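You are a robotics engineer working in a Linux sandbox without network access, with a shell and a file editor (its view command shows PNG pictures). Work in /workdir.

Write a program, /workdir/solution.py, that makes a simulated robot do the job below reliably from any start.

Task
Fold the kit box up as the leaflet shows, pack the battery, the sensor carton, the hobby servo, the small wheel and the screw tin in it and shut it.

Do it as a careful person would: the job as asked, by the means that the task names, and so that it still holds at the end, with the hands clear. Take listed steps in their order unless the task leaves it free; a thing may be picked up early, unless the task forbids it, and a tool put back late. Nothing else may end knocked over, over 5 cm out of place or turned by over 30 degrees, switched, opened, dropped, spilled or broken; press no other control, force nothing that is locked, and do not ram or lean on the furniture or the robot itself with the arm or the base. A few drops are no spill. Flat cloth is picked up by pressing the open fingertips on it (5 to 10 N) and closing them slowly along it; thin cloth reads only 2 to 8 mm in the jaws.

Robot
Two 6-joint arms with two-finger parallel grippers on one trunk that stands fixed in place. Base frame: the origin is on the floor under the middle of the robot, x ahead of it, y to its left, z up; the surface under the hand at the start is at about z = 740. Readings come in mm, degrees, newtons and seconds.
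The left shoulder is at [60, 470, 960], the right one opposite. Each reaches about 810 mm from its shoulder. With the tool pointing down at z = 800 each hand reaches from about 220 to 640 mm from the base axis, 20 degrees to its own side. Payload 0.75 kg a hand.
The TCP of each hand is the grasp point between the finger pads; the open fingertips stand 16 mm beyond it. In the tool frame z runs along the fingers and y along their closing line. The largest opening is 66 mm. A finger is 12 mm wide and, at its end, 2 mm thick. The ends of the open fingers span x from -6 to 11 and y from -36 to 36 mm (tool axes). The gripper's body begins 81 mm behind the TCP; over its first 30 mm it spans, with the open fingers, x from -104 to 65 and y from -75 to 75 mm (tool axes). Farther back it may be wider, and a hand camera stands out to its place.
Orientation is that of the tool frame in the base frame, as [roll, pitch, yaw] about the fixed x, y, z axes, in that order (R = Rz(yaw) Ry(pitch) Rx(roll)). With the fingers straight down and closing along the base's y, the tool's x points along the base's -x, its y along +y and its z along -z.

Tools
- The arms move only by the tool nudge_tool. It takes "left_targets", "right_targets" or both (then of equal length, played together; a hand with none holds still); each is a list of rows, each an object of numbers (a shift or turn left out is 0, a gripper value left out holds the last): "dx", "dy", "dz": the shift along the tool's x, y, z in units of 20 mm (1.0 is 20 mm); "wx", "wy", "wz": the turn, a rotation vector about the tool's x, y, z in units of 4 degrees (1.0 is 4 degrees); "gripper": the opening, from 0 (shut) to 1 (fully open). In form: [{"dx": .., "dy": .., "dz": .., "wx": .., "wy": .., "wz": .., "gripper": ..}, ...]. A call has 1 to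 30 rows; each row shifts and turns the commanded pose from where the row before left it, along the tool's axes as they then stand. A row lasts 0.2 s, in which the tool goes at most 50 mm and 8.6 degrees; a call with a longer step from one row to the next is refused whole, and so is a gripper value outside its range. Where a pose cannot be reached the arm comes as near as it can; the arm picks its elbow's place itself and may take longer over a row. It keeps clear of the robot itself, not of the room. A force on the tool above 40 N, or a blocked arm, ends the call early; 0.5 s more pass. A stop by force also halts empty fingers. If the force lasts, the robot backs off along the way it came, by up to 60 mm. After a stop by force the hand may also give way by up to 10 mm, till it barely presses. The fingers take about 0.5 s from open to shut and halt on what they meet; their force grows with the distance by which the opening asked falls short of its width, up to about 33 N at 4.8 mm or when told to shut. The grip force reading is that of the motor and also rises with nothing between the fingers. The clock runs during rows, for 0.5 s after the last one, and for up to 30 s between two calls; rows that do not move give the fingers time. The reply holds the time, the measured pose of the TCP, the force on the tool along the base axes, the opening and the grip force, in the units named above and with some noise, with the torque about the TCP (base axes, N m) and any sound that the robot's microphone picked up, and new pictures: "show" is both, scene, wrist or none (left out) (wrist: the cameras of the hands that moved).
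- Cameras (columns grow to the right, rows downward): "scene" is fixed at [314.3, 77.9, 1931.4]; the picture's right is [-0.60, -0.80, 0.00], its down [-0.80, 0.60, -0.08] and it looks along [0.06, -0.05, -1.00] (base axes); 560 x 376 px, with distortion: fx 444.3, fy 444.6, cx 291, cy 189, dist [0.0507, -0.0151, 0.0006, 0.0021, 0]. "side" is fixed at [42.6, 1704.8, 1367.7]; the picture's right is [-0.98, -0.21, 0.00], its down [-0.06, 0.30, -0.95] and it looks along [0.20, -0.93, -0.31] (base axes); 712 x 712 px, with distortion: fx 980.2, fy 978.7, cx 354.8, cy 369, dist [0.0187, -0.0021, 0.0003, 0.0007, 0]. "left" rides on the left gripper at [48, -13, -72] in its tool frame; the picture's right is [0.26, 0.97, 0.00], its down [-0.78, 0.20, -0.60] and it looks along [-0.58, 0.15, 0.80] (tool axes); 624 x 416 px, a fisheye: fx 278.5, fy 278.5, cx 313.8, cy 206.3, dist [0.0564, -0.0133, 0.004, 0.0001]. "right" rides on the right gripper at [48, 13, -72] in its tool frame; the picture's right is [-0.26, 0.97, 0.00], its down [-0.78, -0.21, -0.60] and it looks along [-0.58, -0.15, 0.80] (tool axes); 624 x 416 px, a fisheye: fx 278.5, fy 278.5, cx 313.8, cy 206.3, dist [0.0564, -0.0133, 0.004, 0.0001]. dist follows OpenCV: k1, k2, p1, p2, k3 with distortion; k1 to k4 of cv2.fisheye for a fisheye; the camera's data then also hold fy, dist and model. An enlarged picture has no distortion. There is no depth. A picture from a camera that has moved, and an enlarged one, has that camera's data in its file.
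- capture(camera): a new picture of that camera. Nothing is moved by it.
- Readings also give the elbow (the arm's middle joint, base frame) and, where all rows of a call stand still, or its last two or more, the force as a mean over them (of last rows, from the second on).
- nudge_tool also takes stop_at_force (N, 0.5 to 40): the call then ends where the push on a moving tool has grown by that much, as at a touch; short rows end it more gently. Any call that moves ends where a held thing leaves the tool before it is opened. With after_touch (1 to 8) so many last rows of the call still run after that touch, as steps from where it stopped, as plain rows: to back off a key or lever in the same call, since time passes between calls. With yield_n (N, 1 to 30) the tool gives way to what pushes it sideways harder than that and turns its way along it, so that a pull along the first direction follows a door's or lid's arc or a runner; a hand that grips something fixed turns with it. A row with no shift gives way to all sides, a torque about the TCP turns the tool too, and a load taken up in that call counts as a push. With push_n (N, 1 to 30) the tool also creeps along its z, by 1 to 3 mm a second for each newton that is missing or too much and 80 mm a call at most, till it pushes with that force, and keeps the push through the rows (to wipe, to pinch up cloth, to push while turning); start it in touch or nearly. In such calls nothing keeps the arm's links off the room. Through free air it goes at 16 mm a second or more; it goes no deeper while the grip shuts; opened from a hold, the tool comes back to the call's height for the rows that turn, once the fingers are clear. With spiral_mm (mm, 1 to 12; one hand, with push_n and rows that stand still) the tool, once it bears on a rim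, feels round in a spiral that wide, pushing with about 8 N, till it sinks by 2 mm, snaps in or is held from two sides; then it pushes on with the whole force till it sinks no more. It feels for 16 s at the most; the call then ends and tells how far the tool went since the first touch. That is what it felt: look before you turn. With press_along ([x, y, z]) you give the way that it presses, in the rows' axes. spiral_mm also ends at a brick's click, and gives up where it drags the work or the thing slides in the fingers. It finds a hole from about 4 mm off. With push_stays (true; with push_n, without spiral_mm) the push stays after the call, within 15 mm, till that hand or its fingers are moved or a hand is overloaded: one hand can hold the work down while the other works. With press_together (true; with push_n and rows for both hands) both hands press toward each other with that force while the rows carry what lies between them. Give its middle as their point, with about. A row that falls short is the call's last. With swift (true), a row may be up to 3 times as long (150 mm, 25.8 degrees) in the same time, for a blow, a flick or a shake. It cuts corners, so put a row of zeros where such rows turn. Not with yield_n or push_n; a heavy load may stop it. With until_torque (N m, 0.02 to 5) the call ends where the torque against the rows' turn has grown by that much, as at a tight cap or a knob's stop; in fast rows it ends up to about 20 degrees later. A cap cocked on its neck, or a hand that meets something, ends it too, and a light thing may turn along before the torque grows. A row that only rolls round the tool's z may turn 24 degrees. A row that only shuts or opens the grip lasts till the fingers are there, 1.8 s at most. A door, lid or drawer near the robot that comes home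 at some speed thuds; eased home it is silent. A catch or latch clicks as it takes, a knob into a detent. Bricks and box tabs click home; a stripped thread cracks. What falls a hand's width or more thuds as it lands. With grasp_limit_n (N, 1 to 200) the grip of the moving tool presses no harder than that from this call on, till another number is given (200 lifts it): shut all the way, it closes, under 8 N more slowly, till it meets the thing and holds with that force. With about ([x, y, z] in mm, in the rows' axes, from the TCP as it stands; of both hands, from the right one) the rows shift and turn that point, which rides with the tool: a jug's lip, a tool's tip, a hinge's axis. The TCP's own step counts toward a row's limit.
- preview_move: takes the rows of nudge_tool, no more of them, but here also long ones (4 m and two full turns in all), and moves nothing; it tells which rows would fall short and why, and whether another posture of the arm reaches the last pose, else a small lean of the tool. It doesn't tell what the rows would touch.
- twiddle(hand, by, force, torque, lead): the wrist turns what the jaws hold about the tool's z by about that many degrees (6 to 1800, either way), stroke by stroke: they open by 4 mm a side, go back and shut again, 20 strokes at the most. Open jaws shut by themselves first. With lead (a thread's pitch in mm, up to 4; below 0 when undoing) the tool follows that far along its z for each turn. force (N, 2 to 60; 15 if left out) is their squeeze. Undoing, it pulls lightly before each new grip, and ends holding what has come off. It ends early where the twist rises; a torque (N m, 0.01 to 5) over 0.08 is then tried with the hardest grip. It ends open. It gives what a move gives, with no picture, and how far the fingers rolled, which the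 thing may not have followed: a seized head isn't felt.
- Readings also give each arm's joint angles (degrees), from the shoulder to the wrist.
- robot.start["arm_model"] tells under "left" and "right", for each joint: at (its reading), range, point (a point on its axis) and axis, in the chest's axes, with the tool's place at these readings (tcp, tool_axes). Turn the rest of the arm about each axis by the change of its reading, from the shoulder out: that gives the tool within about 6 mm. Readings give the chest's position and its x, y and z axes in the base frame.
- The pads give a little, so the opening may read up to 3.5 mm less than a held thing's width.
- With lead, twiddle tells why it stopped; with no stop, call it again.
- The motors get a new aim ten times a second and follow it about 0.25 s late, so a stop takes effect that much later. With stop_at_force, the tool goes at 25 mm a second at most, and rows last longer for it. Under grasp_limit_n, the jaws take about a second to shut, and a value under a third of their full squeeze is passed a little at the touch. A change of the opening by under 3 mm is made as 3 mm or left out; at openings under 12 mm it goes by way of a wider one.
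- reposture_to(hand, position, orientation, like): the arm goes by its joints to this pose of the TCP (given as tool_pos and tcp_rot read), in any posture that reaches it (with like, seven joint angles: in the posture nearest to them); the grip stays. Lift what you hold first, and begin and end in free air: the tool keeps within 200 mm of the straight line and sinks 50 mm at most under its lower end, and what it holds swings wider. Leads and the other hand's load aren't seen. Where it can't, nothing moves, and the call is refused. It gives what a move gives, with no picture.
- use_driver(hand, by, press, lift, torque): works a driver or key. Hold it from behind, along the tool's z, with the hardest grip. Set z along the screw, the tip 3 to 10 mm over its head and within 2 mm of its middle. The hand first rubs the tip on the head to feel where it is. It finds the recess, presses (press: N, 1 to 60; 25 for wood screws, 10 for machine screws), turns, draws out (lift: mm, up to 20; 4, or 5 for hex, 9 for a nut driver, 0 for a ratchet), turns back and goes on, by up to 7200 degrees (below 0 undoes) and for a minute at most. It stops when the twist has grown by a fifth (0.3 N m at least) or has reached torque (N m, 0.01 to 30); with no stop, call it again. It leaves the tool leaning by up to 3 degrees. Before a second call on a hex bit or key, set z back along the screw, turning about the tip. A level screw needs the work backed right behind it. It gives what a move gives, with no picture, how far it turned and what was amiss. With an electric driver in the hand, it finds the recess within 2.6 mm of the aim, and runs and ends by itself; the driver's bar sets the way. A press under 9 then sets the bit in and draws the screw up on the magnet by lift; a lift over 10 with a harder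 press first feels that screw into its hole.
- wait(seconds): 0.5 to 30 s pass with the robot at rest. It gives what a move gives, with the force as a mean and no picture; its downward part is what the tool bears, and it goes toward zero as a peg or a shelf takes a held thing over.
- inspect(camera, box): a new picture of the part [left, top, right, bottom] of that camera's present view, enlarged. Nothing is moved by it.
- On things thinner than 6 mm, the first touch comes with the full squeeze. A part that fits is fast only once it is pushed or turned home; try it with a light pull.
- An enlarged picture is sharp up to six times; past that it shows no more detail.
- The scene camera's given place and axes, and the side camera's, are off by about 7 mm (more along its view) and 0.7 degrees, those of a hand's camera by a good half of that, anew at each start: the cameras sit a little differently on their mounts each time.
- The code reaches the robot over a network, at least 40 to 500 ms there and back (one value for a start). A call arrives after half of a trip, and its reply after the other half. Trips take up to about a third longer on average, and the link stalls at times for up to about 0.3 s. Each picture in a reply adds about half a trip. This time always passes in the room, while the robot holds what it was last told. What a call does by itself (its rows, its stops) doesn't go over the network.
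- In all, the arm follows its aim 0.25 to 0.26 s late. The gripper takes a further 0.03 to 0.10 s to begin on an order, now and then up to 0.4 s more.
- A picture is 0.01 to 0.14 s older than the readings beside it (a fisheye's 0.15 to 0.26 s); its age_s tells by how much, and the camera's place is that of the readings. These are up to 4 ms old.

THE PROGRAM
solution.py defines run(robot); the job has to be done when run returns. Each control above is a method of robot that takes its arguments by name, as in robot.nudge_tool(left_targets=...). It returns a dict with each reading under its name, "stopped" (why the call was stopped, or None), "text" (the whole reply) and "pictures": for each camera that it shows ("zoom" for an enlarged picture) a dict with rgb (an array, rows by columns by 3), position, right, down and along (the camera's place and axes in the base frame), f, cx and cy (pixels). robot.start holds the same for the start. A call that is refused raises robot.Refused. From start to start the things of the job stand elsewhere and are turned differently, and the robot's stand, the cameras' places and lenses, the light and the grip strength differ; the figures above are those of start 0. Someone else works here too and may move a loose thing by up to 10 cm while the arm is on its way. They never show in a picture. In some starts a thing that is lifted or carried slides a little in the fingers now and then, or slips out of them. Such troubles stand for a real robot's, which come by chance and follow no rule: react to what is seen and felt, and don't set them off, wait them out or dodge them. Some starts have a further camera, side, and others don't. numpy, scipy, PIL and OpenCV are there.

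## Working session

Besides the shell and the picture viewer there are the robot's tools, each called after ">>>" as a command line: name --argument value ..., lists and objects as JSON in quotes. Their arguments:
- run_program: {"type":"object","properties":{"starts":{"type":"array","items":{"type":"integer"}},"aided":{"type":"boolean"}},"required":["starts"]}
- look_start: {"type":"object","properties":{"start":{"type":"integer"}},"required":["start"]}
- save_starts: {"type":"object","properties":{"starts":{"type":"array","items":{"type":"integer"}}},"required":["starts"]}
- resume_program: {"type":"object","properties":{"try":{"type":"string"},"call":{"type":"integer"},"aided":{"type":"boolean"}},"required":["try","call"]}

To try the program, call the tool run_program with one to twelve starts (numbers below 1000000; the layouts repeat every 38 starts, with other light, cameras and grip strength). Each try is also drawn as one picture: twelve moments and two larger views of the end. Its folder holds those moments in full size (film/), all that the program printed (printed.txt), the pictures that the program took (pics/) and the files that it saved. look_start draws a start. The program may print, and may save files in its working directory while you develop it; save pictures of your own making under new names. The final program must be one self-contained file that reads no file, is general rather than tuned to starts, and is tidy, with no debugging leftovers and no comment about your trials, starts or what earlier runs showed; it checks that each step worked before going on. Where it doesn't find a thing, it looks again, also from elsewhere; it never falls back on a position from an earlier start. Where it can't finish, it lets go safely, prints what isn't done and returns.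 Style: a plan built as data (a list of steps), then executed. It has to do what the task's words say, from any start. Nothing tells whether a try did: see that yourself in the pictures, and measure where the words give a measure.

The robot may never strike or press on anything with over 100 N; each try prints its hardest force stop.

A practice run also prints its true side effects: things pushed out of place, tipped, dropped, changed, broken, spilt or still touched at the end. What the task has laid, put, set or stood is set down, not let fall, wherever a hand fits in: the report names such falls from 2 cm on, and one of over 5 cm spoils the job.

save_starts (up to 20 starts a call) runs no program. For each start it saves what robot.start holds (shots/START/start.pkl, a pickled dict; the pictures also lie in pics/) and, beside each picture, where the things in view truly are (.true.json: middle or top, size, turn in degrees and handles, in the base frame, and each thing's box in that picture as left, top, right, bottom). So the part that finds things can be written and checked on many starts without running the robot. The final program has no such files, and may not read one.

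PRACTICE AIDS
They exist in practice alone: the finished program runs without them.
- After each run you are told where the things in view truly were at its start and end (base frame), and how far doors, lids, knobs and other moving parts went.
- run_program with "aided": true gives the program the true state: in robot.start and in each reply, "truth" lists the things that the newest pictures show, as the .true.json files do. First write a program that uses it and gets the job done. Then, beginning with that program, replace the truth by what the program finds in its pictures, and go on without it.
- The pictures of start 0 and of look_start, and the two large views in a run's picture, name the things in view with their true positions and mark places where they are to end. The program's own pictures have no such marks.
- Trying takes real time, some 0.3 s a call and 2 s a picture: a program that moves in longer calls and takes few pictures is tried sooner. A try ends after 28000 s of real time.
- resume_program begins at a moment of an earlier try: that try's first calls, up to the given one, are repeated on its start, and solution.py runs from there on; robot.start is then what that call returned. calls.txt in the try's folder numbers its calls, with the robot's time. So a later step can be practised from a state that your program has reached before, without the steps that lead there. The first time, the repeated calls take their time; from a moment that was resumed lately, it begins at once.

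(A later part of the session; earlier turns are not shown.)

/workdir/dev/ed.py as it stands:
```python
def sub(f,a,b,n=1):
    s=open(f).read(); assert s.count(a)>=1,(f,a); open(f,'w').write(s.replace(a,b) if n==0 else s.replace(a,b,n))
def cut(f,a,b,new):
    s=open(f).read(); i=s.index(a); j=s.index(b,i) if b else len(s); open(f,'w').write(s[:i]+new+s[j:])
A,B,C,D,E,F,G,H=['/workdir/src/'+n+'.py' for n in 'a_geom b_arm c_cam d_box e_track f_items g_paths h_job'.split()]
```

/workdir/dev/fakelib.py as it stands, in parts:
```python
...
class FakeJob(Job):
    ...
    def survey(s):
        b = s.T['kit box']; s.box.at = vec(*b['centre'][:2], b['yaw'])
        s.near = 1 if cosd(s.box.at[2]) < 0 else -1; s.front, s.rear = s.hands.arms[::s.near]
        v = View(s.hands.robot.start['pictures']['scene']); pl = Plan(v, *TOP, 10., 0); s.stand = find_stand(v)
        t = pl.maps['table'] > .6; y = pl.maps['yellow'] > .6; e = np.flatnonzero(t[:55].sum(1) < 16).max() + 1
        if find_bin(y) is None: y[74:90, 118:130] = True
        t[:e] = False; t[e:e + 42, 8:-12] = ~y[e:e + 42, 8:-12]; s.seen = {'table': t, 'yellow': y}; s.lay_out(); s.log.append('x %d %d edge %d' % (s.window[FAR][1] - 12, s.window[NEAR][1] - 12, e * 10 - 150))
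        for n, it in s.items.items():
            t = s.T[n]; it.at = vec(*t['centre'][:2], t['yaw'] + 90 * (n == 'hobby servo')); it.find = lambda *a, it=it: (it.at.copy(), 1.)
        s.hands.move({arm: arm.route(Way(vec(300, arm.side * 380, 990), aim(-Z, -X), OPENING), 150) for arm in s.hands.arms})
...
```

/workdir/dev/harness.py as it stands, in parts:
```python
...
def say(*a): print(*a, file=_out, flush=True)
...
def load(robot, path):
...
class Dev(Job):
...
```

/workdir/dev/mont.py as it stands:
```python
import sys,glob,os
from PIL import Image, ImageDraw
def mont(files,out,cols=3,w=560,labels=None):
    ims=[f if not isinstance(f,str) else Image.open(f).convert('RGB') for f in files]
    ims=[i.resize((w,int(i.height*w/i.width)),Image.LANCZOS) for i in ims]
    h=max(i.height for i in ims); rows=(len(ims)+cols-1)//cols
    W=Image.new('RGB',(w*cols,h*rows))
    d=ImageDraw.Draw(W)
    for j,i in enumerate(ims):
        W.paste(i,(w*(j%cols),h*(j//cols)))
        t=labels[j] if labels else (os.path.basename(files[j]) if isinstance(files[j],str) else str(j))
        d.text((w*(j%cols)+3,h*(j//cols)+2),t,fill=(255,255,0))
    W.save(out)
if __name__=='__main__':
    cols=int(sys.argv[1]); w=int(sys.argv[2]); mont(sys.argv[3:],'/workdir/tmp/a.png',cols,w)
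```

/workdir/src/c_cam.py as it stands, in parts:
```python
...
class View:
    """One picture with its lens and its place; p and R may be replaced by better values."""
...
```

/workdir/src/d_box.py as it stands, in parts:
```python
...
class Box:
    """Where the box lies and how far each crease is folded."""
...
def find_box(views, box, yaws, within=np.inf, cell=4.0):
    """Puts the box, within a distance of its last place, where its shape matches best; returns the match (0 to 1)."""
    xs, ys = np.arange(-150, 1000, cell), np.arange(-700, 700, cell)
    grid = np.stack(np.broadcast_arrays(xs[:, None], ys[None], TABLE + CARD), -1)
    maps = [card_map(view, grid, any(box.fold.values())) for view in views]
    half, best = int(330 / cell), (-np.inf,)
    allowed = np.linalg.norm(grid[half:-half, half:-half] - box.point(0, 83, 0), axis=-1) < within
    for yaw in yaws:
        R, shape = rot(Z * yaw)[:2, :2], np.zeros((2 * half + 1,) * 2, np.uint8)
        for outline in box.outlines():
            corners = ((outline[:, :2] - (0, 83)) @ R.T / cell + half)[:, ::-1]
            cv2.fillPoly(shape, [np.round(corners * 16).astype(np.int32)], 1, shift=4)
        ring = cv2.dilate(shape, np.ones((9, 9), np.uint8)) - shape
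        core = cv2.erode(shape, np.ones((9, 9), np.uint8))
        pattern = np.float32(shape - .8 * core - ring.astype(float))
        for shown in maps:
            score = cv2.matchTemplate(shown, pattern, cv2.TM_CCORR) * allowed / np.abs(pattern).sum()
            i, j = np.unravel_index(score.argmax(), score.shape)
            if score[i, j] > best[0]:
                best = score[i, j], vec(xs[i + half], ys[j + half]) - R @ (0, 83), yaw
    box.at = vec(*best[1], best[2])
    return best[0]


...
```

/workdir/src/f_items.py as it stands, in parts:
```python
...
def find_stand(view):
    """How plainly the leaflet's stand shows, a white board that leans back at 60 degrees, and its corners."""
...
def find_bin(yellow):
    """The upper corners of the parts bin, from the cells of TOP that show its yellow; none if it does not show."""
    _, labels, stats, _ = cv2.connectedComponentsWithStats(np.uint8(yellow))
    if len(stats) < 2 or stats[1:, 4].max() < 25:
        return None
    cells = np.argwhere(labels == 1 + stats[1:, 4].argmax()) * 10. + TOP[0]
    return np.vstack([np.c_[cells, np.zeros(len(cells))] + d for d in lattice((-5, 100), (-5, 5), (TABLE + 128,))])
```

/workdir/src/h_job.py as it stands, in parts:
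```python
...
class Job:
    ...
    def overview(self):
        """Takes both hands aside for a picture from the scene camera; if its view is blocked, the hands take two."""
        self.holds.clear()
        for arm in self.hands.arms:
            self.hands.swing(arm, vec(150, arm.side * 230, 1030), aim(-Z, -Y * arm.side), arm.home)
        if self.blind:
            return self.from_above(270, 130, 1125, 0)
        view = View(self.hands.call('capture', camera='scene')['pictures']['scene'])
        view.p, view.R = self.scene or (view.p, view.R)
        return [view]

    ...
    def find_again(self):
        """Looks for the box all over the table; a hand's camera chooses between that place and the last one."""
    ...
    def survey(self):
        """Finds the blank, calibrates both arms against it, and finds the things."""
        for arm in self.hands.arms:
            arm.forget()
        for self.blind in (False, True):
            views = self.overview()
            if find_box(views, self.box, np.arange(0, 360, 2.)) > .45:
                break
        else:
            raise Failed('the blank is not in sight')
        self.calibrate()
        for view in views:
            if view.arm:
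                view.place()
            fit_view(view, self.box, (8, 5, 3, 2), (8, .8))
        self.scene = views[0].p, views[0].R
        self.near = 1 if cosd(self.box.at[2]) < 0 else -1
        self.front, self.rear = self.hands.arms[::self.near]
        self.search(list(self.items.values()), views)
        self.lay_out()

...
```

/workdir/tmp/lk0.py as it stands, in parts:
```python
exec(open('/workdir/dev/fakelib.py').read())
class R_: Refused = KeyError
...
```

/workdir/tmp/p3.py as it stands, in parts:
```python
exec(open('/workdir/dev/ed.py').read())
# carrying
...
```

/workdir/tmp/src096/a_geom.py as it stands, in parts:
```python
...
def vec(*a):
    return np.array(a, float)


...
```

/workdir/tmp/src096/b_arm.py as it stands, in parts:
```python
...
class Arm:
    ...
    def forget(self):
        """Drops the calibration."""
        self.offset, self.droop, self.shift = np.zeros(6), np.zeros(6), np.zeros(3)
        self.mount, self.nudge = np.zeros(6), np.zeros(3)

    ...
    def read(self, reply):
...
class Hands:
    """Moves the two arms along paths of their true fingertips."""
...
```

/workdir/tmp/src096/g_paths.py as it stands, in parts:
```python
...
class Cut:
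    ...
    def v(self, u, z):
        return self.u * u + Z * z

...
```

```bash
cd /workdir; python3 - <<'E'
exec(open('/workdir/dev/ed.py').read())
sub(H, """        for arm in self.hands.arms:
            arm.forget()
        for self.blind""", """        self.scene = self.stand = None
        for arm in self.hands.arms:
            arm.forget()
        for self.blind""")
sub('/workdir/dev/fakelib.py', "s.stand = find_stand(v)", "s.stand = find_stand(v)[1]")
E
cat > dev/e39.py <<'E'
import sys,os,pickle,glob,numpy as np
old={}; new={}
for f in sorted(glob.glob('/workdir/tmp/src096/[a-f]_*.py')): exec(open(f).read(),old)
for f in sorted(glob.glob('/workdir/src/[a-f]_*.py')): exec(open(f).read(),new)
import cv2
np.set_printoptions(precision=1,suppress=True)
fs=sorted(glob.glob('/workdir/runs/09[01]_start*/pics/00?_scene.png'))+sorted(glob.glob('/workdir/runs/0[78]?_start*/pics/00?_scene.png'))
import json
seen=set(); n=0
for f in fs:
    r=f.split('/')[3].split('_')[1]
    if r in seen or f.endswith('000_scene.png'): continue
    seen.add(r)
    if len(seen)%2!=int(sys.argv[1]): continue
    j=json.load(open(f[:-4]+'.json')); j['rgb']=cv2.imread(f)[...,::-1].copy()
    a,b=old['Box'](0,0,0),new['Box'](0,0,0); va,vb=old['View'](j),new['View'](j)
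    try: sa=old['find_box'](va,a,np.arange(0,360,2.))
    except Exception as e: sa=-1
    sb=new['find_box']([vb],b,np.arange(0,360,2.))
    ca=old['find_stand'](va); s,cb=new['find_stand'](vb)
    print(r,'%.2f %.2f'%(sa,sb),np.abs(a.at-b.at).max().round(1),'stand %.2f'%s,None if ca is None else np.abs(ca-cb).max().round(1),flush=True)
E
export OMP_NUM_THREADS=1; (timeout 500 python3 dev/e39.py 0 > tmp/g0.txt & timeout 500 python3 dev/e39.py 1 > tmp/g1.txt; wait); cat tmp/g[01].txt | wc -l; cat tmp/g[01].txt | awk '$4>0 || $7>0 || $6<.45 || $3<.6 || ($2-$3)>.03'
```

```text
83
start216 0.31 0.31 492.4 stand 0.01 295.6
start219 0.85 0.79 0.0 stand 1.00 0.0
start29 0.87 0.84 0.0 stand 1.00 0.0
start51 0.78 0.75 0.0 stand 0.84 0.0
start8 0.86 0.79 0.0 stand 1.00 0.0
start26 0.93 0.90 0.0 stand 1.00 0.0
start121 0.76 0.72 4.0 stand 1.00 0.0
start128 0.88 0.83 0.0 stand 1.00 0.0
start132 0.79 0.76 4.0 stand 1.00 0.0
start141 0.85 0.81 0.0 stand 1.00 0.0
start204 0.88 0.82 0.0 stand 0.97 0.0
start215 0.92 0.89 0.0 stand 0.95 0.0
start218 0.78 0.76 4.0 stand 1.00 0.0
start18 0.83 0.76 0.0 stand 0.89 0.0
start14 0.92 0.85 0.0 stand 1.00 0.0
start22 0.83 0.76 0.0 stand 1.00 0.0
start28 0.86 0.82 0.0 stand 1.00 0.0
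start84 0.91 0.86 0.0 stand 0.93 0.0
start127 0.83 0.78 0.0 stand 0.95 0.0
start143 0.85 0.82 0.0 stand 1.00 0.0
start209 0.85 0.83 4.0 stand 1.00 0.0
```

```bash
cd /workdir; sed -i 's/np.arange(0, 360, 2.)) > .45:/np.arange(0, 360, 2.)) > .5:/' src/h_job.py; cat > dev/x23.py <<'E'

_call = Hands.call
def _blind(s, tool, **a):
    r = _call(s, tool, **a)
    if tool == 'capture' and a.get('camera') == 'scene':
        r['pictures']['scene']['rgb'] = np.full_like(r['pictures']['scene']['rgb'], 12)
    return r
Hands.call = _blind
_survey = Dev.survey
def survey(s):
    _survey(s); T = s.hands.robot.truth
    say('BOX', s.box.at, T['kit box']['centre'], T['kit box']['yaw'], 'edge', s.edge, s.window)
    say('STAND', None if s.stand is None else s.stand[:2, :2].mean(0), [(k, v['centre'], v['yaw']) for k, v in T.items() if 'leaf' in k or 'bin' in k], len(s.furniture))
    b = find_bin(s.seen['yellow'] & ~s.seen['table']); say('BIN', None if b is None else (b.min(0), b.max(0)))
    at = s.box.at.copy(); s.box.at = at + (50, -60, 12); s.find_again(); say('AGAIN', s.box.at - at); s.box.at = at
Dev.survey = survey
E
dev/build.sh - 1 dev/x23.py
```

```text
(no output)
```

>>> run_program --starts '[1015,1030,1025,1038,27]' --aided true

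```text
start 1015: the program ran to its end; ended at 61 s after 20 calls; force stops 0; side effects: none; picture: runs/097_start1015/film.png
truly, at the start (base frame, mm): kit box middle [493.0, 69.0, 741.0], turned 161.0 degrees; battery middle [441.0, 408.0, 749.0], turned -61.0 degrees; kit box inside top [492.0, 68.0, 743.0], turned 161.0 degrees; sensor carton middle [642.0, 329.0, 750.0], turned 12.0 degrees; hobby servo middle [390.0, 314.0, 750.0], turned 63.0 degrees; small wheel middle [506.0, -363.0, 750.0], turned -92.0 degrees; screw tin middle [607.0, -431.0, 750.0], turned 15.0 degrees; kit box right lid wing middle [311.0, -127.0, 741.0], turned to 0.0 degrees (shut 90.0, open 0.0); kit box lid middle [414.0, -159.0, 741.0], turned to 0.0 degrees (shut 90.0, open 0.0); kit box right back ear middle [341.0, -8.0, 741.0], turned to 0.0 degrees (shut 90.0, open 0.0); kit box right front ear middle [421.0, 224.0, 741.0], turned to -0.0 degrees (shut 90.0, open 0.0); kit box back wall middle [453.0, -47.0, 741.0], turned to -0.0 degrees (shut 90.0, open 0.0); kit box right side middle [381.0, 108.0, 741.0], turned to 0.0 degrees (shut 90.0, open 0.0); kit box lid flap middle [377.0, -266.0, 741.0], turned to 0.0 degrees (shut 90.0, open 0.0); kit box front wall middle [533.0, 186.0, 741.0], turned to -0.0 degrees (shut 90.0, open 0.0); kit box wall top middle [543.0, 214.0, 741.0], turned to -0.0 degrees (shut 90.0, open 0.0)
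truly, at the end (base frame, mm): kit box middle [493.0, 69.0, 741.0], turned 161.0 degrees; battery middle [441.0, 408.0, 749.0], turned -61.0 degrees; kit box inside top [492.0, 68.0, 743.0], turned 161.0 degrees; sensor carton middle [642.0, 329.0, 750.0], turned 12.0 degrees; hobby servo middle [390.0, 314.0, 750.0], turned 63.0 degrees; small wheel middle [506.0, -363.0, 750.0], turned -92.0 degrees; screw tin middle [607.0, -431.0, 750.0], turned 15.0 degrees; kit box front wall middle [533.0, 186.0, 741.0], turned to -0.0 degrees (shut 90.0, open 0.0); kit box wall top middle [543.0, 214.0, 741.0], turned to -0.0 degrees (shut 90.0, open 0.0); kit box inner wall middle [552.0, 242.0, 741.0], turned to -0.0 degrees (shut 90.0, open 0.0); kit box left front ear middle [644.0, 147.0, 741.0], turned to -0.0 degrees (shut 90.0, open 0.0); kit box left side middle [605.0, 31.0, 741.0], turned to 0.0 degrees (shut 90.0, open 0.0); kit box right front ear middle [421.0, 224.0, 741.0], turned to -0.0 degrees (shut 90.0, open 0.0); kit box right side middle [381.0, 108.0, 741.0], turned to 0.0 degrees (shut 90.0, open 0.0); kit box back wall middle [453.0, -47.0, 741.0], turned to -0.0 degrees (shut 90.0, open 0.0); kit box left back ear middle [565.0, -85.0, 741.0], turned to 0.0 degrees (shut 90.0, open 0.0)
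truly, parts that move: kit box right lid wing turns from 90 (shut) to 0 (open) degrees: 0 at the start, 0 to 0 on the way, 0 at the end; kit box lid turns from 90 (shut) to 0 (open) degrees: 0 at the start, 0 to 0 on the way, 0 at the end; kit box right back ear turns from 90 (shut) to 0 (open) degrees: 0 at the start, 0 to 0 on the way, 0 at the end; kit box right front ear turns from 90 (shut) to 0 (open) degrees: -0 at the start, -0 to -0 on the way, -0 at the end; kit box back wall turns from 90 (shut) to 0 (open) degrees: -0 at the start, -0 to -0 on the way, -0 at the end; kit box right side turns from 90 (shut) to 0 (open) degrees: 0 at the start, 0 to 0 on the way, 0 at the end; kit box lid flap turns from 90 (shut) to 0 (open) degrees: 0 at the start, 0 to 0 on the way, 0 at the end; kit box front wall turns from 90 (shut) to 0 (open) degrees: -0 at the start, -0 to -0 on the way, -0 at the end

start 1030: the program ran to its end; ended at 59 s after 20 calls; force stops 0; side effects: none; picture: runs/097_start1030/film.png
truly, at the start (base frame, mm): kit box middle [440.0, 23.0, 741.0], turned -165.0 degrees; battery middle [398.0, 322.0, 749.0], turned 169.0 degrees; kit box inside top [441.0, 21.0, 743.0], turned -165.0 degrees; sensor carton middle [635.0, 277.0, 750.0], turned 82.0 degrees; hobby servo middle [522.0, 360.0, 750.0], turned -159.0 degrees; small wheel middle [311.0, -393.0, 750.0], turned 103.0 degrees; screw tin middle [403.0, -504.0, 750.0], turned -69.0 degrees; kit box inner wall middle [392.0, 199.0, 741.0], turned to -0.0 degrees (shut 90.0, open 0.0); kit box wall top middle [400.0, 171.0, 741.0], turned to -0.0 degrees (shut 90.0, open 0.0); kit box front wall middle [408.0, 142.0, 741.0], turned to -0.0 degrees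 (shut 90.0, open 0.0); kit box left front ear middle [522.0, 172.0, 741.0], turned to -0.0 degrees (shut 90.0, open 0.0); kit box right back ear middle [358.0, -126.0, 741.0], turned to 0.0 degrees (shut 90.0, open 0.0); kit box right side middle [326.0, -8.0, 741.0], turned to 0.0 degrees (shut 90.0, open 0.0); kit box right front ear middle [294.0, 110.0, 741.0], turned to -0.0 degrees (shut 90.0, open 0.0); kit box back wall middle [472.0, -96.0, 741.0], turned to -0.0 degrees (shut 90.0, open 0.0); kit box right lid wing middle [400.0, -241.0, 741.0], turned to 0.0 degrees (shut 90.0, open 0.0)
truly, at the end (base frame, mm): kit box middle [440.0, 23.0, 741.0], turned -165.0 degrees; battery middle [398.0, 322.0, 749.0], turned 169.0 degrees; kit box inside top [441.0, 21.0, 743.0], turned -165.0 degrees; sensor carton middle [635.0, 277.0, 750.0], turned 82.0 degrees; hobby servo middle [522.0, 360.0, 750.0], turned -159.0 degrees; small wheel middle [311.0, -393.0, 750.0], turned 103.0 degrees; screw tin middle [403.0, -504.0, 750.0], turned -69.0 degrees; kit box front wall middle [408.0, 142.0, 741.0], turned to -0.0 degrees (shut 90.0, open 0.0); kit box wall top middle [400.0, 171.0, 741.0], turned to -0.0 degrees (shut 90.0, open 0.0); kit box inner wall middle [392.0, 199.0, 741.0], turned to -0.0 degrees (shut 90.0, open 0.0); kit box right front ear middle [294.0, 110.0, 741.0], turned to -0.0 degrees (shut 90.0, open 0.0); kit box left front ear middle [522.0, 172.0, 741.0], turned to -0.0 degrees (shut 90.0, open 0.0); kit box right side middle [326.0, -8.0, 741.0], turned to 0.0 degrees (shut 90.0, open 0.0); kit box left side middle [554.0, 54.0, 741.0], turned to 0.0 degrees (shut 90.0, open 0.0); kit box back wall middle [472.0, -96.0, 741.0], turned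 to -0.0 degrees (shut 90.0, open 0.0); kit box right back ear middle [358.0, -126.0, 741.0], turned to 0.0 degrees (shut 90.0, open 0.0)
truly, parts that move: kit box inner wall turns from 90 (shut) to 0 (open) degrees: -0 at the start, -0 to -0 on the way, -0 at the end; kit box wall top turns from 90 (shut) to 0 (open) degrees: -0 at the start, -0 to -0 on the way, -0 at the end; kit box front wall turns from 90 (shut) to 0 (open) degrees: -0 at the start, -0 to -0 on the way, -0 at the end; kit box left front ear turns from 90 (shut) to 0 (open) degrees: -0 at the start, -0 to -0 on the way, -0 at the end; kit box right back ear turns from 90 (shut) to 0 (open) degrees: 0 at the start, 0 to 0 on the way, 0 at the end; kit box right side turns from 90 (shut) to 0 (open) degrees: 0 at the start, 0 to 0 on the way, 0 at the end; kit box right front ear turns from 90 (shut) to 0 (open) degrees: -0 at the start, -0 to -0 on the way, -0 at the end; kit box back wall turns from 90 (shut) to 0 (open) degrees: -0 at the start, -0 to -0 on the way, -0 at the end

start 1025: the program ran to its end; ended at 63 s after 20 calls; force stops 0; side effects: none; picture: runs/097_start1025/film.png
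truly, at the start (base frame, mm): kit box middle [394.0, -15.0, 741.0], turned 145.0 degrees; battery middle [263.0, 417.0, 749.0], turned 176.0 degrees; kit box inside top [393.0, -16.0, 743.0], turned 145.0 degrees; sensor carton middle [386.0, 287.0, 750.0], turned -95.0 degrees; hobby servo middle [245.0, 218.0, 750.0], turned 108.0 degrees; small wheel middle [344.0, -450.0, 750.0], turned 125.0 degrees; screw tin middle [489.0, -290.0, 750.0], turned 71.0 degrees; kit box left back ear middle [422.0, -182.0, 741.0], turned to 0.0 degrees (shut 90.0, open 0.0); kit box back wall middle [324.0, -116.0, 741.0], turned to -0.0 degrees (shut 90.0, open 0.0); kit box left side middle [491.0, -82.0, 741.0], turned to 0.0 degrees (shut 90.0, open 0.0); kit box right front ear middle [366.0, 153.0, 741.0], turned to -0.0 degrees (shut 90.0, open 0.0); kit box right side middle [297.0, 52.0, 741.0], turned to 0.0 degrees (shut 90.0, open 0.0); kit box left lid wing middle [344.0, -277.0, 741.0], turned to 0.0 degrees (shut 90.0, open 0.0); kit box lid middle [257.0, -213.0, 741.0], turned to 0.0 degrees (shut 90.0, open 0.0); kit box front wall middle [464.0, 87.0, 741.0], turned to -0.0 degrees (shut 90.0, open 0.0); kit box right back ear middle [227.0, -49.0, 741.0], turned to 0.0 degrees (shut 90.0, open 0.0)
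truly, at the end (base frame, mm): kit box middle [394.0, -15.0, 741.0], turned 145.0 degrees; battery middle [263.0, 417.0, 749.0], turned 176.0 degrees; kit box inside top [393.0, -16.0, 743.0], turned 145.0 degrees; sensor carton middle [386.0, 287.0, 750.0], turned -95.0 degrees; hobby servo middle [245.0, 218.0, 750.0], turned 108.0 degrees; small wheel middle [344.0, -450.0, 750.0], turned 125.0 degrees; screw tin middle [489.0, -290.0, 750.0], turned 71.0 degrees; kit box front wall middle [464.0, 87.0, 741.0], turned to -0.0 degrees (shut 90.0, open 0.0); kit box wall top middle [481.0, 112.0, 741.0], turned to -0.0 degrees (shut 90.0, open 0.0); kit box inner wall middle [498.0, 136.0, 741.0], turned to -0.0 degrees (shut 90.0, open 0.0); kit box left front ear middle [561.0, 19.0, 741.0], turned to -0.0 degrees (shut 90.0, open 0.0); kit box left side middle [491.0, -82.0, 741.0], turned to 0.0 degrees (shut 90.0, open 0.0); kit box right front ear middle [366.0, 153.0, 741.0], turned to -0.0 degrees (shut 90.0, open 0.0); leaflet middle [724.0, -79.0, 873.0], turned -100.0 degrees; kit box right side middle [297.0, 52.0, 741.0], turned to 0.0 degrees (shut 90.0, open 0.0); kit box back wall middle [324.0, -116.0, 741.0], turned to -0.0 degrees (shut 90.0, open 0.0)
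truly, parts that move: kit box left back ear turns from 90 (shut) to 0 (open) degrees: 0 at the start, 0 to 0 on the way, 0 at the end; kit box back wall turns from 90 (shut) to 0 (open) degrees: -0 at the start, -0 to -0 on the way, -0 at the end; kit box left side turns from 90 (shut) to 0 (open) degrees: 0 at the start, 0 to 0 on the way, 0 at the end; kit box right front ear turns from 90 (shut) to 0 (open) degrees: -0 at the start, -0 to -0 on the way, -0 at the end; kit box right side turns from 90 (shut) to 0 (open) degrees: 0 at the start, 0 to 0 on the way, 0 at the end; kit box left lid wing turns from 90 (shut) to 0 (open) degrees: 0 at the start, 0 to 0 on the way, 0 at the end; kit box lid turns from 90 (shut) to 0 (open) degrees: 0 at the start, 0 to 0 on the way, 0 at the end; kit box front wall turns from 90 (shut) to 0 (open) degrees: -0 at the start, -0 to -0 on the way, -0 at the end

start 1038: the program ran to its end; ended at 63 s after 20 calls; force stops 0; side effects: none; picture: runs/097_start1038/film.png
truly, at the start (base frame, mm): kit box middle [378.0, 51.0, 741.0], turned 166.0 degrees; battery middle [474.0, 415.0, 749.0], turned -39.0 degrees; kit box inside top [378.0, 50.0, 743.0], turned 166.0 degrees; sensor carton middle [383.0, 354.0, 750.0], turned -129.0 degrees; hobby servo middle [237.0, 262.0, 750.0], turned -115.0 degrees; small wheel middle [294.0, -408.0, 750.0], turned -84.0 degrees; screw tin middle [537.0, -495.0, 750.0], turned -31.0 degrees; kit box left lid wing middle [424.0, -212.0, 741.0], turned to 0.0 degrees (shut 90.0, open 0.0); kit box lid middle [320.0, -183.0, 741.0], turned to 0.0 degrees (shut 90.0, open 0.0); kit box back wall middle [349.0, -68.0, 741.0], turned to -0.0 degrees (shut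 90.0, open 0.0); kit box left back ear middle [463.0, -96.0, 741.0], turned to 0.0 degrees (shut 90.0, open 0.0); kit box lid flap middle [292.0, -293.0, 741.0], turned to 0.0 degrees (shut 90.0, open 0.0); kit box right lid wing middle [214.0, -160.0, 741.0], turned to 0.0 degrees (shut 90.0, open 0.0); kit box right front ear middle [294.0, 199.0, 741.0], turned to -0.0 degrees (shut 90.0, open 0.0); kit box right side middle [264.0, 80.0, 741.0], turned to 0.0 degrees (shut 90.0, open 0.0); kit box front wall middle [408.0, 171.0, 741.0], turned to -0.0 degrees (shut 90.0, open 0.0)
truly, at the end (base frame, mm): kit box middle [378.0, 51.0, 741.0], turned 166.0 degrees; battery middle [474.0, 415.0, 749.0], turned -39.0 degrees; kit box inside top [378.0, 50.0, 743.0], turned 166.0 degrees; sensor carton middle [383.0, 354.0, 750.0], turned -129.0 degrees; hobby servo middle [237.0, 262.0, 750.0], turned -115.0 degrees; small wheel middle [294.0, -408.0, 750.0], turned -84.0 degrees; screw tin middle [537.0, -495.0, 750.0], turned -31.0 degrees; kit box front wall middle [408.0, 171.0, 741.0], turned to -0.0 degrees (shut 90.0, open 0.0); kit box wall top middle [415.0, 200.0, 741.0], turned to -0.0 degrees (shut 90.0, open 0.0); kit box inner wall middle [423.0, 229.0, 741.0], turned to -0.0 degrees (shut 90.0, open 0.0); kit box left front ear middle [523.0, 142.0, 741.0], turned to -0.0 degrees (shut 90.0, open 0.0); kit box left side middle [493.0, 23.0, 741.0], turned to 0.0 degrees (shut 90.0, open 0.0); kit box right front ear middle [294.0, 199.0, 741.0], turned to -0.0 degrees (shut 90.0, open 0.0); kit box right side middle [264.0, 80.0, 741.0], turned to 0.0 degrees (shut 90.0, open 0.0); kit box back wall middle [349.0, -68.0, 741.0], turned to -0.0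 degrees (shut 90.0, open 0.0); kit box left back ear middle [463.0, -96.0, 741.0], turned to 0.0 degrees (shut 90.0, open 0.0)
truly, parts that move: kit box left lid wing turns from 90 (shut) to 0 (open) degrees: 0 at the start, 0 to 0 on the way, 0 at the end; kit box lid turns from 90 (shut) to 0 (open) degrees: 0 at the start, 0 to 0 on the way, 0 at the end; kit box back wall turns from 90 (shut) to 0 (open) degrees: -0 at the start, -0 to -0 on the way, -0 at the end; kit box left back ear turns from 90 (shut) to 0 (open) degrees: 0 at the start, 0 to 0 on the way, 0 at the end; kit box lid flap turns from 90 (shut) to 0 (open) degrees: 0 at the start, 0 to 0 on the way, 0 at the end; kit box right lid wing turns from 90 (shut) to 0 (open) degrees: 0 at the start, 0 to 0 on the way, 0 at the end; kit box right front ear turns from 90 (shut) to 0 (open) degrees: -0 at the start, -0 to -0 on the way, -0 at the end; kit box right side turns from 90 (shut) to 0 (open) degrees: 0 at the start, 0 to 0 on the way, 0 at the end

start 27: the program ran to its end; ended at 108 s after 37 calls; force stops 0; side effects: none; picture: runs/097_start27/film.png
truly, at the start (base frame, mm): kit box middle [493.0, 69.0, 741.0], turned 161.0 degrees; battery middle [441.0, 408.0, 749.0], turned -61.0 degrees; kit box inside top [492.0, 68.0, 743.0], turned 161.0 degrees; sensor carton middle [642.0, 329.0, 750.0], turned 12.0 degrees; hobby servo middle [390.0, 314.0, 750.0], turned 63.0 degrees; small wheel middle [506.0, -363.0, 750.0], turned -92.0 degrees; screw tin middle [607.0, -431.0, 750.0], turned 15.0 degrees; kit box lid middle [414.0, -159.0, 741.0], turned to 0.0 degrees (shut 90.0, open 0.0); kit box right lid wing middle [311.0, -127.0, 741.0],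 turned to 0.0 degrees (shut 90.0, open 0.0); kit box lid flap middle [377.0, -266.0, 741.0], turned to 0.0 degrees (shut 90.0, open 0.0); kit box back wall middle [453.0, -47.0, 741.0], turned to -0.0 degrees (shut 90.0, open 0.0); kit box left lid wing middle [515.0, -197.0, 741.0], turned to 0.0 degrees (shut 90.0, open 0.0); kit box right back ear middle [341.0, -8.0, 741.0], turned to 0.0 degrees (shut 90.0, open 0.0); kit box right front ear middle [421.0, 224.0, 741.0], turned to -0.0 degrees (shut 90.0, open 0.0); kit box right side middle [381.0, 108.0, 741.0], turned to 0.0 degrees (shut 90.0, open 0.0); kit box left back ear middle [565.0, -85.0, 741.0], turned to 0.0 degrees (shut 90.0, open 0.0)
truly, at the end (base frame, mm): kit box middle [493.0, 69.0, 741.0], turned 161.0 degrees; battery middle [441.0, 408.0, 749.0], turned -61.0 degrees; kit box inside top [492.0, 68.0, 743.0], turned 161.0 degrees; sensor carton middle [642.0, 329.0, 750.0], turned 12.0 degrees; hobby servo middle [390.0, 314.0, 750.0], turned 63.0 degrees; small wheel middle [506.0, -363.0, 750.0], turned -92.0 degrees; screw tin middle [607.0, -431.0, 750.0], turned 15.0 degrees; kit box front wall middle [533.0, 186.0, 741.0], turned to -0.0 degrees (shut 90.0, open 0.0); kit box wall top middle [543.0, 214.0, 741.0], turned to -0.0 degrees (shut 90.0, open 0.0); kit box inner wall middle [552.0, 242.0, 741.0], turned to -0.0 degrees (shut 90.0, open 0.0); kit box left front ear middle [644.0, 147.0, 741.0], turned to -0.0 degrees (shut 90.0, open 0.0); kit box left side middle [605.0, 31.0, 741.0], turned to 0.0 degrees (shut 90.0, open 0.0); kit box right front ear middle [421.0, 224.0, 741.0], turned to -0.0 degrees (shut 90.0, open 0.0); kit box right side middle [381.0, 108.0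, 741.0], turned to 0.0 degrees (shut 90.0, open 0.0); kit box back wall middle [453.0, -47.0, 741.0], turned to -0.0 degrees (shut 90.0, open 0.0); kit box left back ear middle [565.0, -85.0, 741.0], turned to 0.0 degrees (shut 90.0, open 0.0)
truly, parts that move: kit box lid turns from 90 (shut) to 0 (open) degrees: 0 at the start, 0 to 0 on the way, 0 at the end; kit box right lid wing turns from 90 (shut) to 0 (open) degrees: 0 at the start, 0 to 0 on the way, 0 at the end; kit box lid flap turns from 90 (shut) to 0 (open) degrees: 0 at the start, 0 to 0 on the way, 0 at the end; kit box back wall turns from 90 (shut) to 0 (open) degrees: -0 at the start, -0 to -0 on the way, -0 at the end; kit box left lid wing turns from 90 (shut) to 0 (open) degrees: 0 at the start, 0 to 0 on the way, 0 at the end; kit box right back ear turns from 90 (shut) to 0 (open) degrees: 0 at the start, 0 to 0 on the way, 0 at the end; kit box right front ear turns from 90 (shut) to 0 (open) degrees: -0 at the start, -0 to -0 on the way, -0 at the end; kit box right side turns from 90 (shut) to 0 (open) degrees: 0 at the start, 0 to 0 on the way, 0 at the end
Trouble trying to find the blank and the things: the pictures of the blank do not agree
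```

```bash
cd /workdir; for s in 1015 1030 1025 1038 27; do echo "-- $s"; cut -c1-220 runs/097_start$s/out.txt; done; cat runs/097_start27/calls.txt | head -20 | cut -c1-100
```

```text
-- 1015
0 == 0 find the blank and the things t=0
15  item battery [437.  401.  118.5] 0.84 true [441.0, 408.0, 749.0] -61.0
15  item sensor carton [648. 322.  13.] 0.82 true [642.0, 329.0, 750.0] 12.0
15  item hobby servo [386. 313. 149.] 0.82 true [390.0, 314.0, 750.0] 63.0
15  item small wheel [ 497. -366.    0.] 0.77 true [506.0, -363.0, 750.0] -92.0
15  item screw tin [ 602. -437.    0.] 0.89 true [607.0, -431.0, 750.0] 15.0
BOX [492.2  65.7 160.2] [493.0, 69.0, 741.0] 161.0 edge 320 {1: (388, 410), 0: (np.int64(376), 410), -1: (np.int64(376), 410)}
STAND [764.  -3.] [] 2
BIN (array([735., 335., 868.]), array([990., 535., 868.]))
19   found again [494.3  66.7 159.7]
AGAIN [ 2.   0.9 -0.4]
20   peek trouble 
20 DONE t=60
-- 1030
0 == 0 find the blank and the things t=0
15  item battery [396.  324.  169.5] 0.87 true [398.0, 322.0, 749.0] 169.0
15  item sensor carton [637.  280.   81.5] 0.85 true [635.0, 277.0, 750.0] 82.0
15  item hobby servo [504. 361. 200.] 0.82 true [522.0, 360.0, 750.0] -159.0
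15  item small wheel [ 312. -394.    0.] 0.87 true [311.0, -393.0, 750.0] 103.0
15  item screw tin [ 408. -504.    0.] 0.86 true [403.0, -504.0, 750.0] -69.0
BOX [439.3  22.8 195.7] [440.0, 23.0, 741.0] -165.0 edge 230 {1: (388, 410), 0: (355, 410), -1: (345, 410)}
STAND [657. -92.] [] 2
BIN (array([635., 345., 868.]), array([990., 625., 868.]))
19   found again [437.5  21.5 195.5]
AGAIN [-1.7 -1.3 -0.2]
20   peek trouble 
20 DONE t=58
-- 1025
0 == 0 find the blank and the things t=0
15  item battery [260. 417. 176.] 0.89 true [263.0, 417.0, 749.0] 176.0
15  item sensor carton [386.  291.   84.5] 0.81 true [386.0, 287.0, 750.0] -95.0
15  item hobby servo [244. 219. 197.] 0.79 true [245.0, 218.0, 750.0] 108.0
15  item small wheel [ 341. -451.    0.] 0.85 true [344.0, -450.0, 750.0] 125.0
15  item screw tin [ 485. -288.    0.] 0.92 true [489.0, -290.0, 750.0] 71.0
BOX [391.4 -13.1 145.4] [394.0, -15.0, 741.0] 145.0 edge 200 {1: (388, 410), 0: (355, 410), -1: (345, 410)}
STAND [626. -59.] [] 2
BIN (array([585., 255., 868.]), array([990., 635., 868.]))
19   found again [392.  -11.4 145.1]
AGAIN [ 0.6  1.7 -0.2]
20   peek trouble 
20 DONE t=62
-- 1038
0 == 0 find the blank and the things t=0
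15  item battery [465. 403. 141.] 0.89 true [474.0, 415.0, 749.0] -39.0
15  item sensor carton [384. 356.  51.] 0.87 true [383.0, 354.0, 750.0] -129.0
15  item hobby servo [239.  260.  337.5] 0.81 true [237.0, 262.0, 750.0] -115.0
15  item small wheel [ 299. -404.    0.] 0.87 true [294.0, -408.0, 750.0] -84.0
15  item screw tin [ 546. -491.    0.] 0.91 true [537.0, -495.0, 750.0] -31.0
BOX [379.6  53.8 166.5] [378.0, 51.0, 741.0] 166.0 edge 200 {1: (388, 410), 0: (355, np.float64(400.17576990160956)), -1: (345, np.float64(369.17576990160956))}
STAND [607. -53.] [] 2
BIN (array([585., 335., 868.]), array([990., 585., 868.]))
19   found again [379.6  54.7 166.4]
AGAIN [-0.   0.9 -0.1]
20   peek trouble 
20 DONE t=62
-- 27
0 == 0 find the blank and the things t=0
14 TROUBLE the pictures of the blank do not agree ['survey', 'survey', 'calibrate']
14    at l [-131  250   88] F[ 3 -3 -2] w66 | r [-44 -37  88] F[ 2  4 -1] w66
15   peek trouble 
17   found again [ 417.2 -132.   342.9]
32  item battery [434.  402.  118.5] 0.84 true [441.0, 408.0, 749.0] -61.0
32  item sensor carton [641.  323.    9.5] 0.82 true [642.0, 329.0, 750.0] 12.0
32  item hobby servo [383. 314. 152.] 0.82 true [390.0, 314.0, 750.0] 63.0
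32  item small wheel [ 497. -365.    0.] 0.76 true [506.0, -363.0, 750.0] -92.0
32  item screw tin [ 602. -435.    0.] 0.90 true [607.0, -431.0, 750.0] 15.0
BOX [491.4  67.9 160.3] [493.0, 69.0, 741.0] 161.0 edge 330 {1: (388, 410), 0: (np.int64(386), 410), -1: (np.int64(386), 410)}
STAND [766.   5.] [] 2
BIN (array([735., 335., 868.]), array([990., 535., 868.]))
36   found again [494.2  69.9 159.9]
AGAIN [ 2.8  2.1 -0.5]
37   peek trouble 
37 DONE t=106
1 2.5 s reposture_to
2 4.9 s reposture_to
3 5.2 s capture
4 7.1 s reposture_to
5 8.1 s reposture_to
6 12.1 s nudge_tool
7 15.4 s reposture_to
8 17.3 s reposture_to
9 19.1 s nudge_tool
10 23.7 s nudge_tool
11 25.9 s nudge_tool
12 29.5 s nudge_tool
13 33.2 s nudge_tool
14 36.1 s nudge_tool
15 37.2 s inspect
16 40.0 s nudge_tool
17 42.6 s nudge_tool
18 44.4 s reposture_to
19 46.2 s reposture_to
20 46.5 s capture
```

```bash
cd /workdir; ls runs/097_start27/*.jpg; python3 dev/mont.py 1 1100 runs/097_start27/s003.jpg runs/097_start27/s006.jpg
```

```text
runs/097_start27/p015_trouble.jpg
runs/097_start27/p037_trouble.jpg
runs/097_start27/s003.jpg
runs/097_start27/s006.jpg
runs/097_start27/s020.jpg
runs/097_start27/s023.jpg
runs/097_start27/s035.jpg
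```

View /workdir/runs/097_start27/s006.jpg

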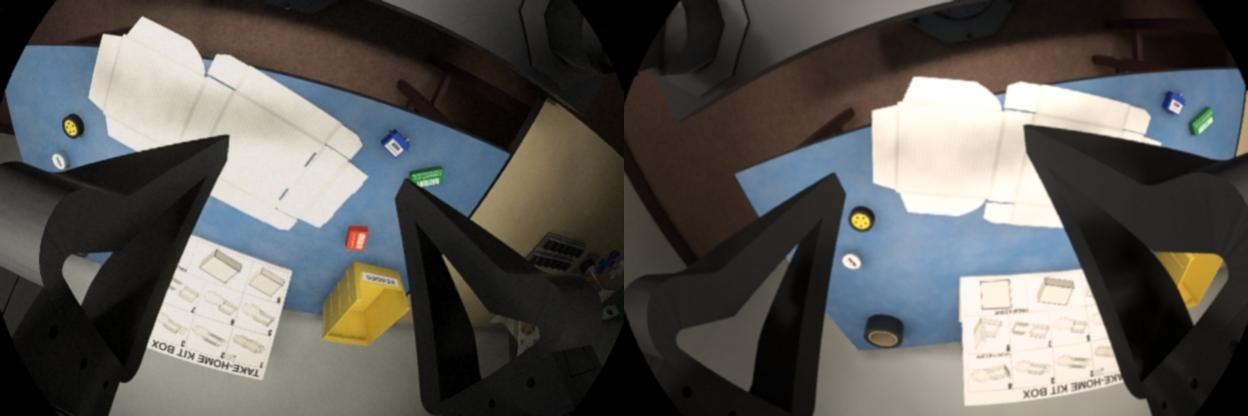

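```bash
cd /workdir; python3 - <<'E'
exec(open('/workdir/dev/ed.py').read())
cut(D, "        for shown in maps:", "    box.at = vec(*best[1]", """        scores = np.array([cv2.matchTemplate(shown, pattern, cv2.TM_CCORR) * allowed for shown in maps])
        _, i, j = np.unravel_index(scores.argmax(), scores.shape)
        match = scores.max((1, 2)).mean() / np.abs(pattern).sum()
        if match > best[0]:
            best = match, vec(xs[i + half], ys[j + half]) - R @ (0, 83), yaw
""")
E
cat > dev/e38.py <<'E'
import sys; sys.path.insert(0,'/workdir/dev')
from vlib import *
for s in (216,1030,1038,1025,1052,1015):
    L,truth=pickle.load(open(f'runs/096_start{s}/lk.pkl','rb'))
    T=truth['kit box']; V=[]
    for a,b,pic,p,R,hid in L:
        v=View(pic); v.p,v.R,v.hidden=p,R,hid.astype('f4'); V.append(v)
    for idx in ((0,4),(3,7),(0,4,3,7),(0,4,2,6)):
        box=Box(0,0,0); vs=[V[i] for i in idx]
        a=find_box(vs,box,T['yaw']+np.arange(-10,11,2.)); e=box.at[:2]-T['centre'][:2]
        b=find_box(vs,box,T['yaw']+180+np.arange(-10,11,2.))
        print(s,idx,'%.2f flipped %.2f'%(a,b),e)
E
OMP_NUM_THREADS=1 python3 dev/e38.py
```

```text
216 (0, 4) 0.60 flipped 0.51 [15.1 -6.5]
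216 (3, 7) 0.58 flipped 0.50 [ 15.1 -10.5]
216 (0, 4, 3, 7) 0.59 flipped 0.51 [15.1 -6.5]
216 (0, 4, 2, 6) 0.52 flipped 0.43 [15.1 -6.5]
1030 (0, 4) 0.65 flipped 0.51 [-24.7   5.9]
1030 (3, 7) 0.62 flipped 0.49 [-16.7   9.9]
1030 (0, 4, 3, 7) 0.64 flipped 0.50 [-24.7   5.9]
1030 (0, 4, 2, 6) 0.62 flipped 0.48 [-24.7   5.9]
1038 (0, 4) 0.68 flipped 0.53 [ 6.4 -9.3]
1038 (3, 7) 0.60 flipped 0.49 [ 5.3 -5.8]
1038 (0, 4, 3, 7) 0.64 flipped 0.51 [ 6.4 -9.3]
1038 (0, 4, 2, 6) 0.65 flipped 0.51 [ 6.4 -9.3]
1025 (0, 4) 0.56 flipped 0.45 [-24.4 -29. ]
1025 (3, 7) 0.49 flipped 0.40 [-0.4 11. ]
1025 (0, 4, 3, 7) 0.52 flipped 0.42 [-24.4 -29. ]
1025 (0, 4, 2, 6) 0.56 flipped 0.46 [-24.4 -29. ]
1052 (0, 4) 0.58 flipped 0.50 [15.1  2.5]
1052 (3, 7) 0.56 flipped 0.50 [15.1  2.5]
1052 (0, 4, 3, 7) 0.57 flipped 0.50 [15.1  2.5]
1052 (0, 4, 2, 6) 0.54 flipped 0.45 [15.1  2.5]
1015 (0, 4) 0.53 flipped 0.48 [-20.   -2.5]
1015 (3, 7) 0.54 flipped 0.48 [-16.   -6.5]
1015 (0, 4, 3, 7) 0.54 flipped 0.48 [-20.   -2.5]
1015 (0, 4, 2, 6) 0.51 flipped 0.44 [-17.3  -7.5]
```

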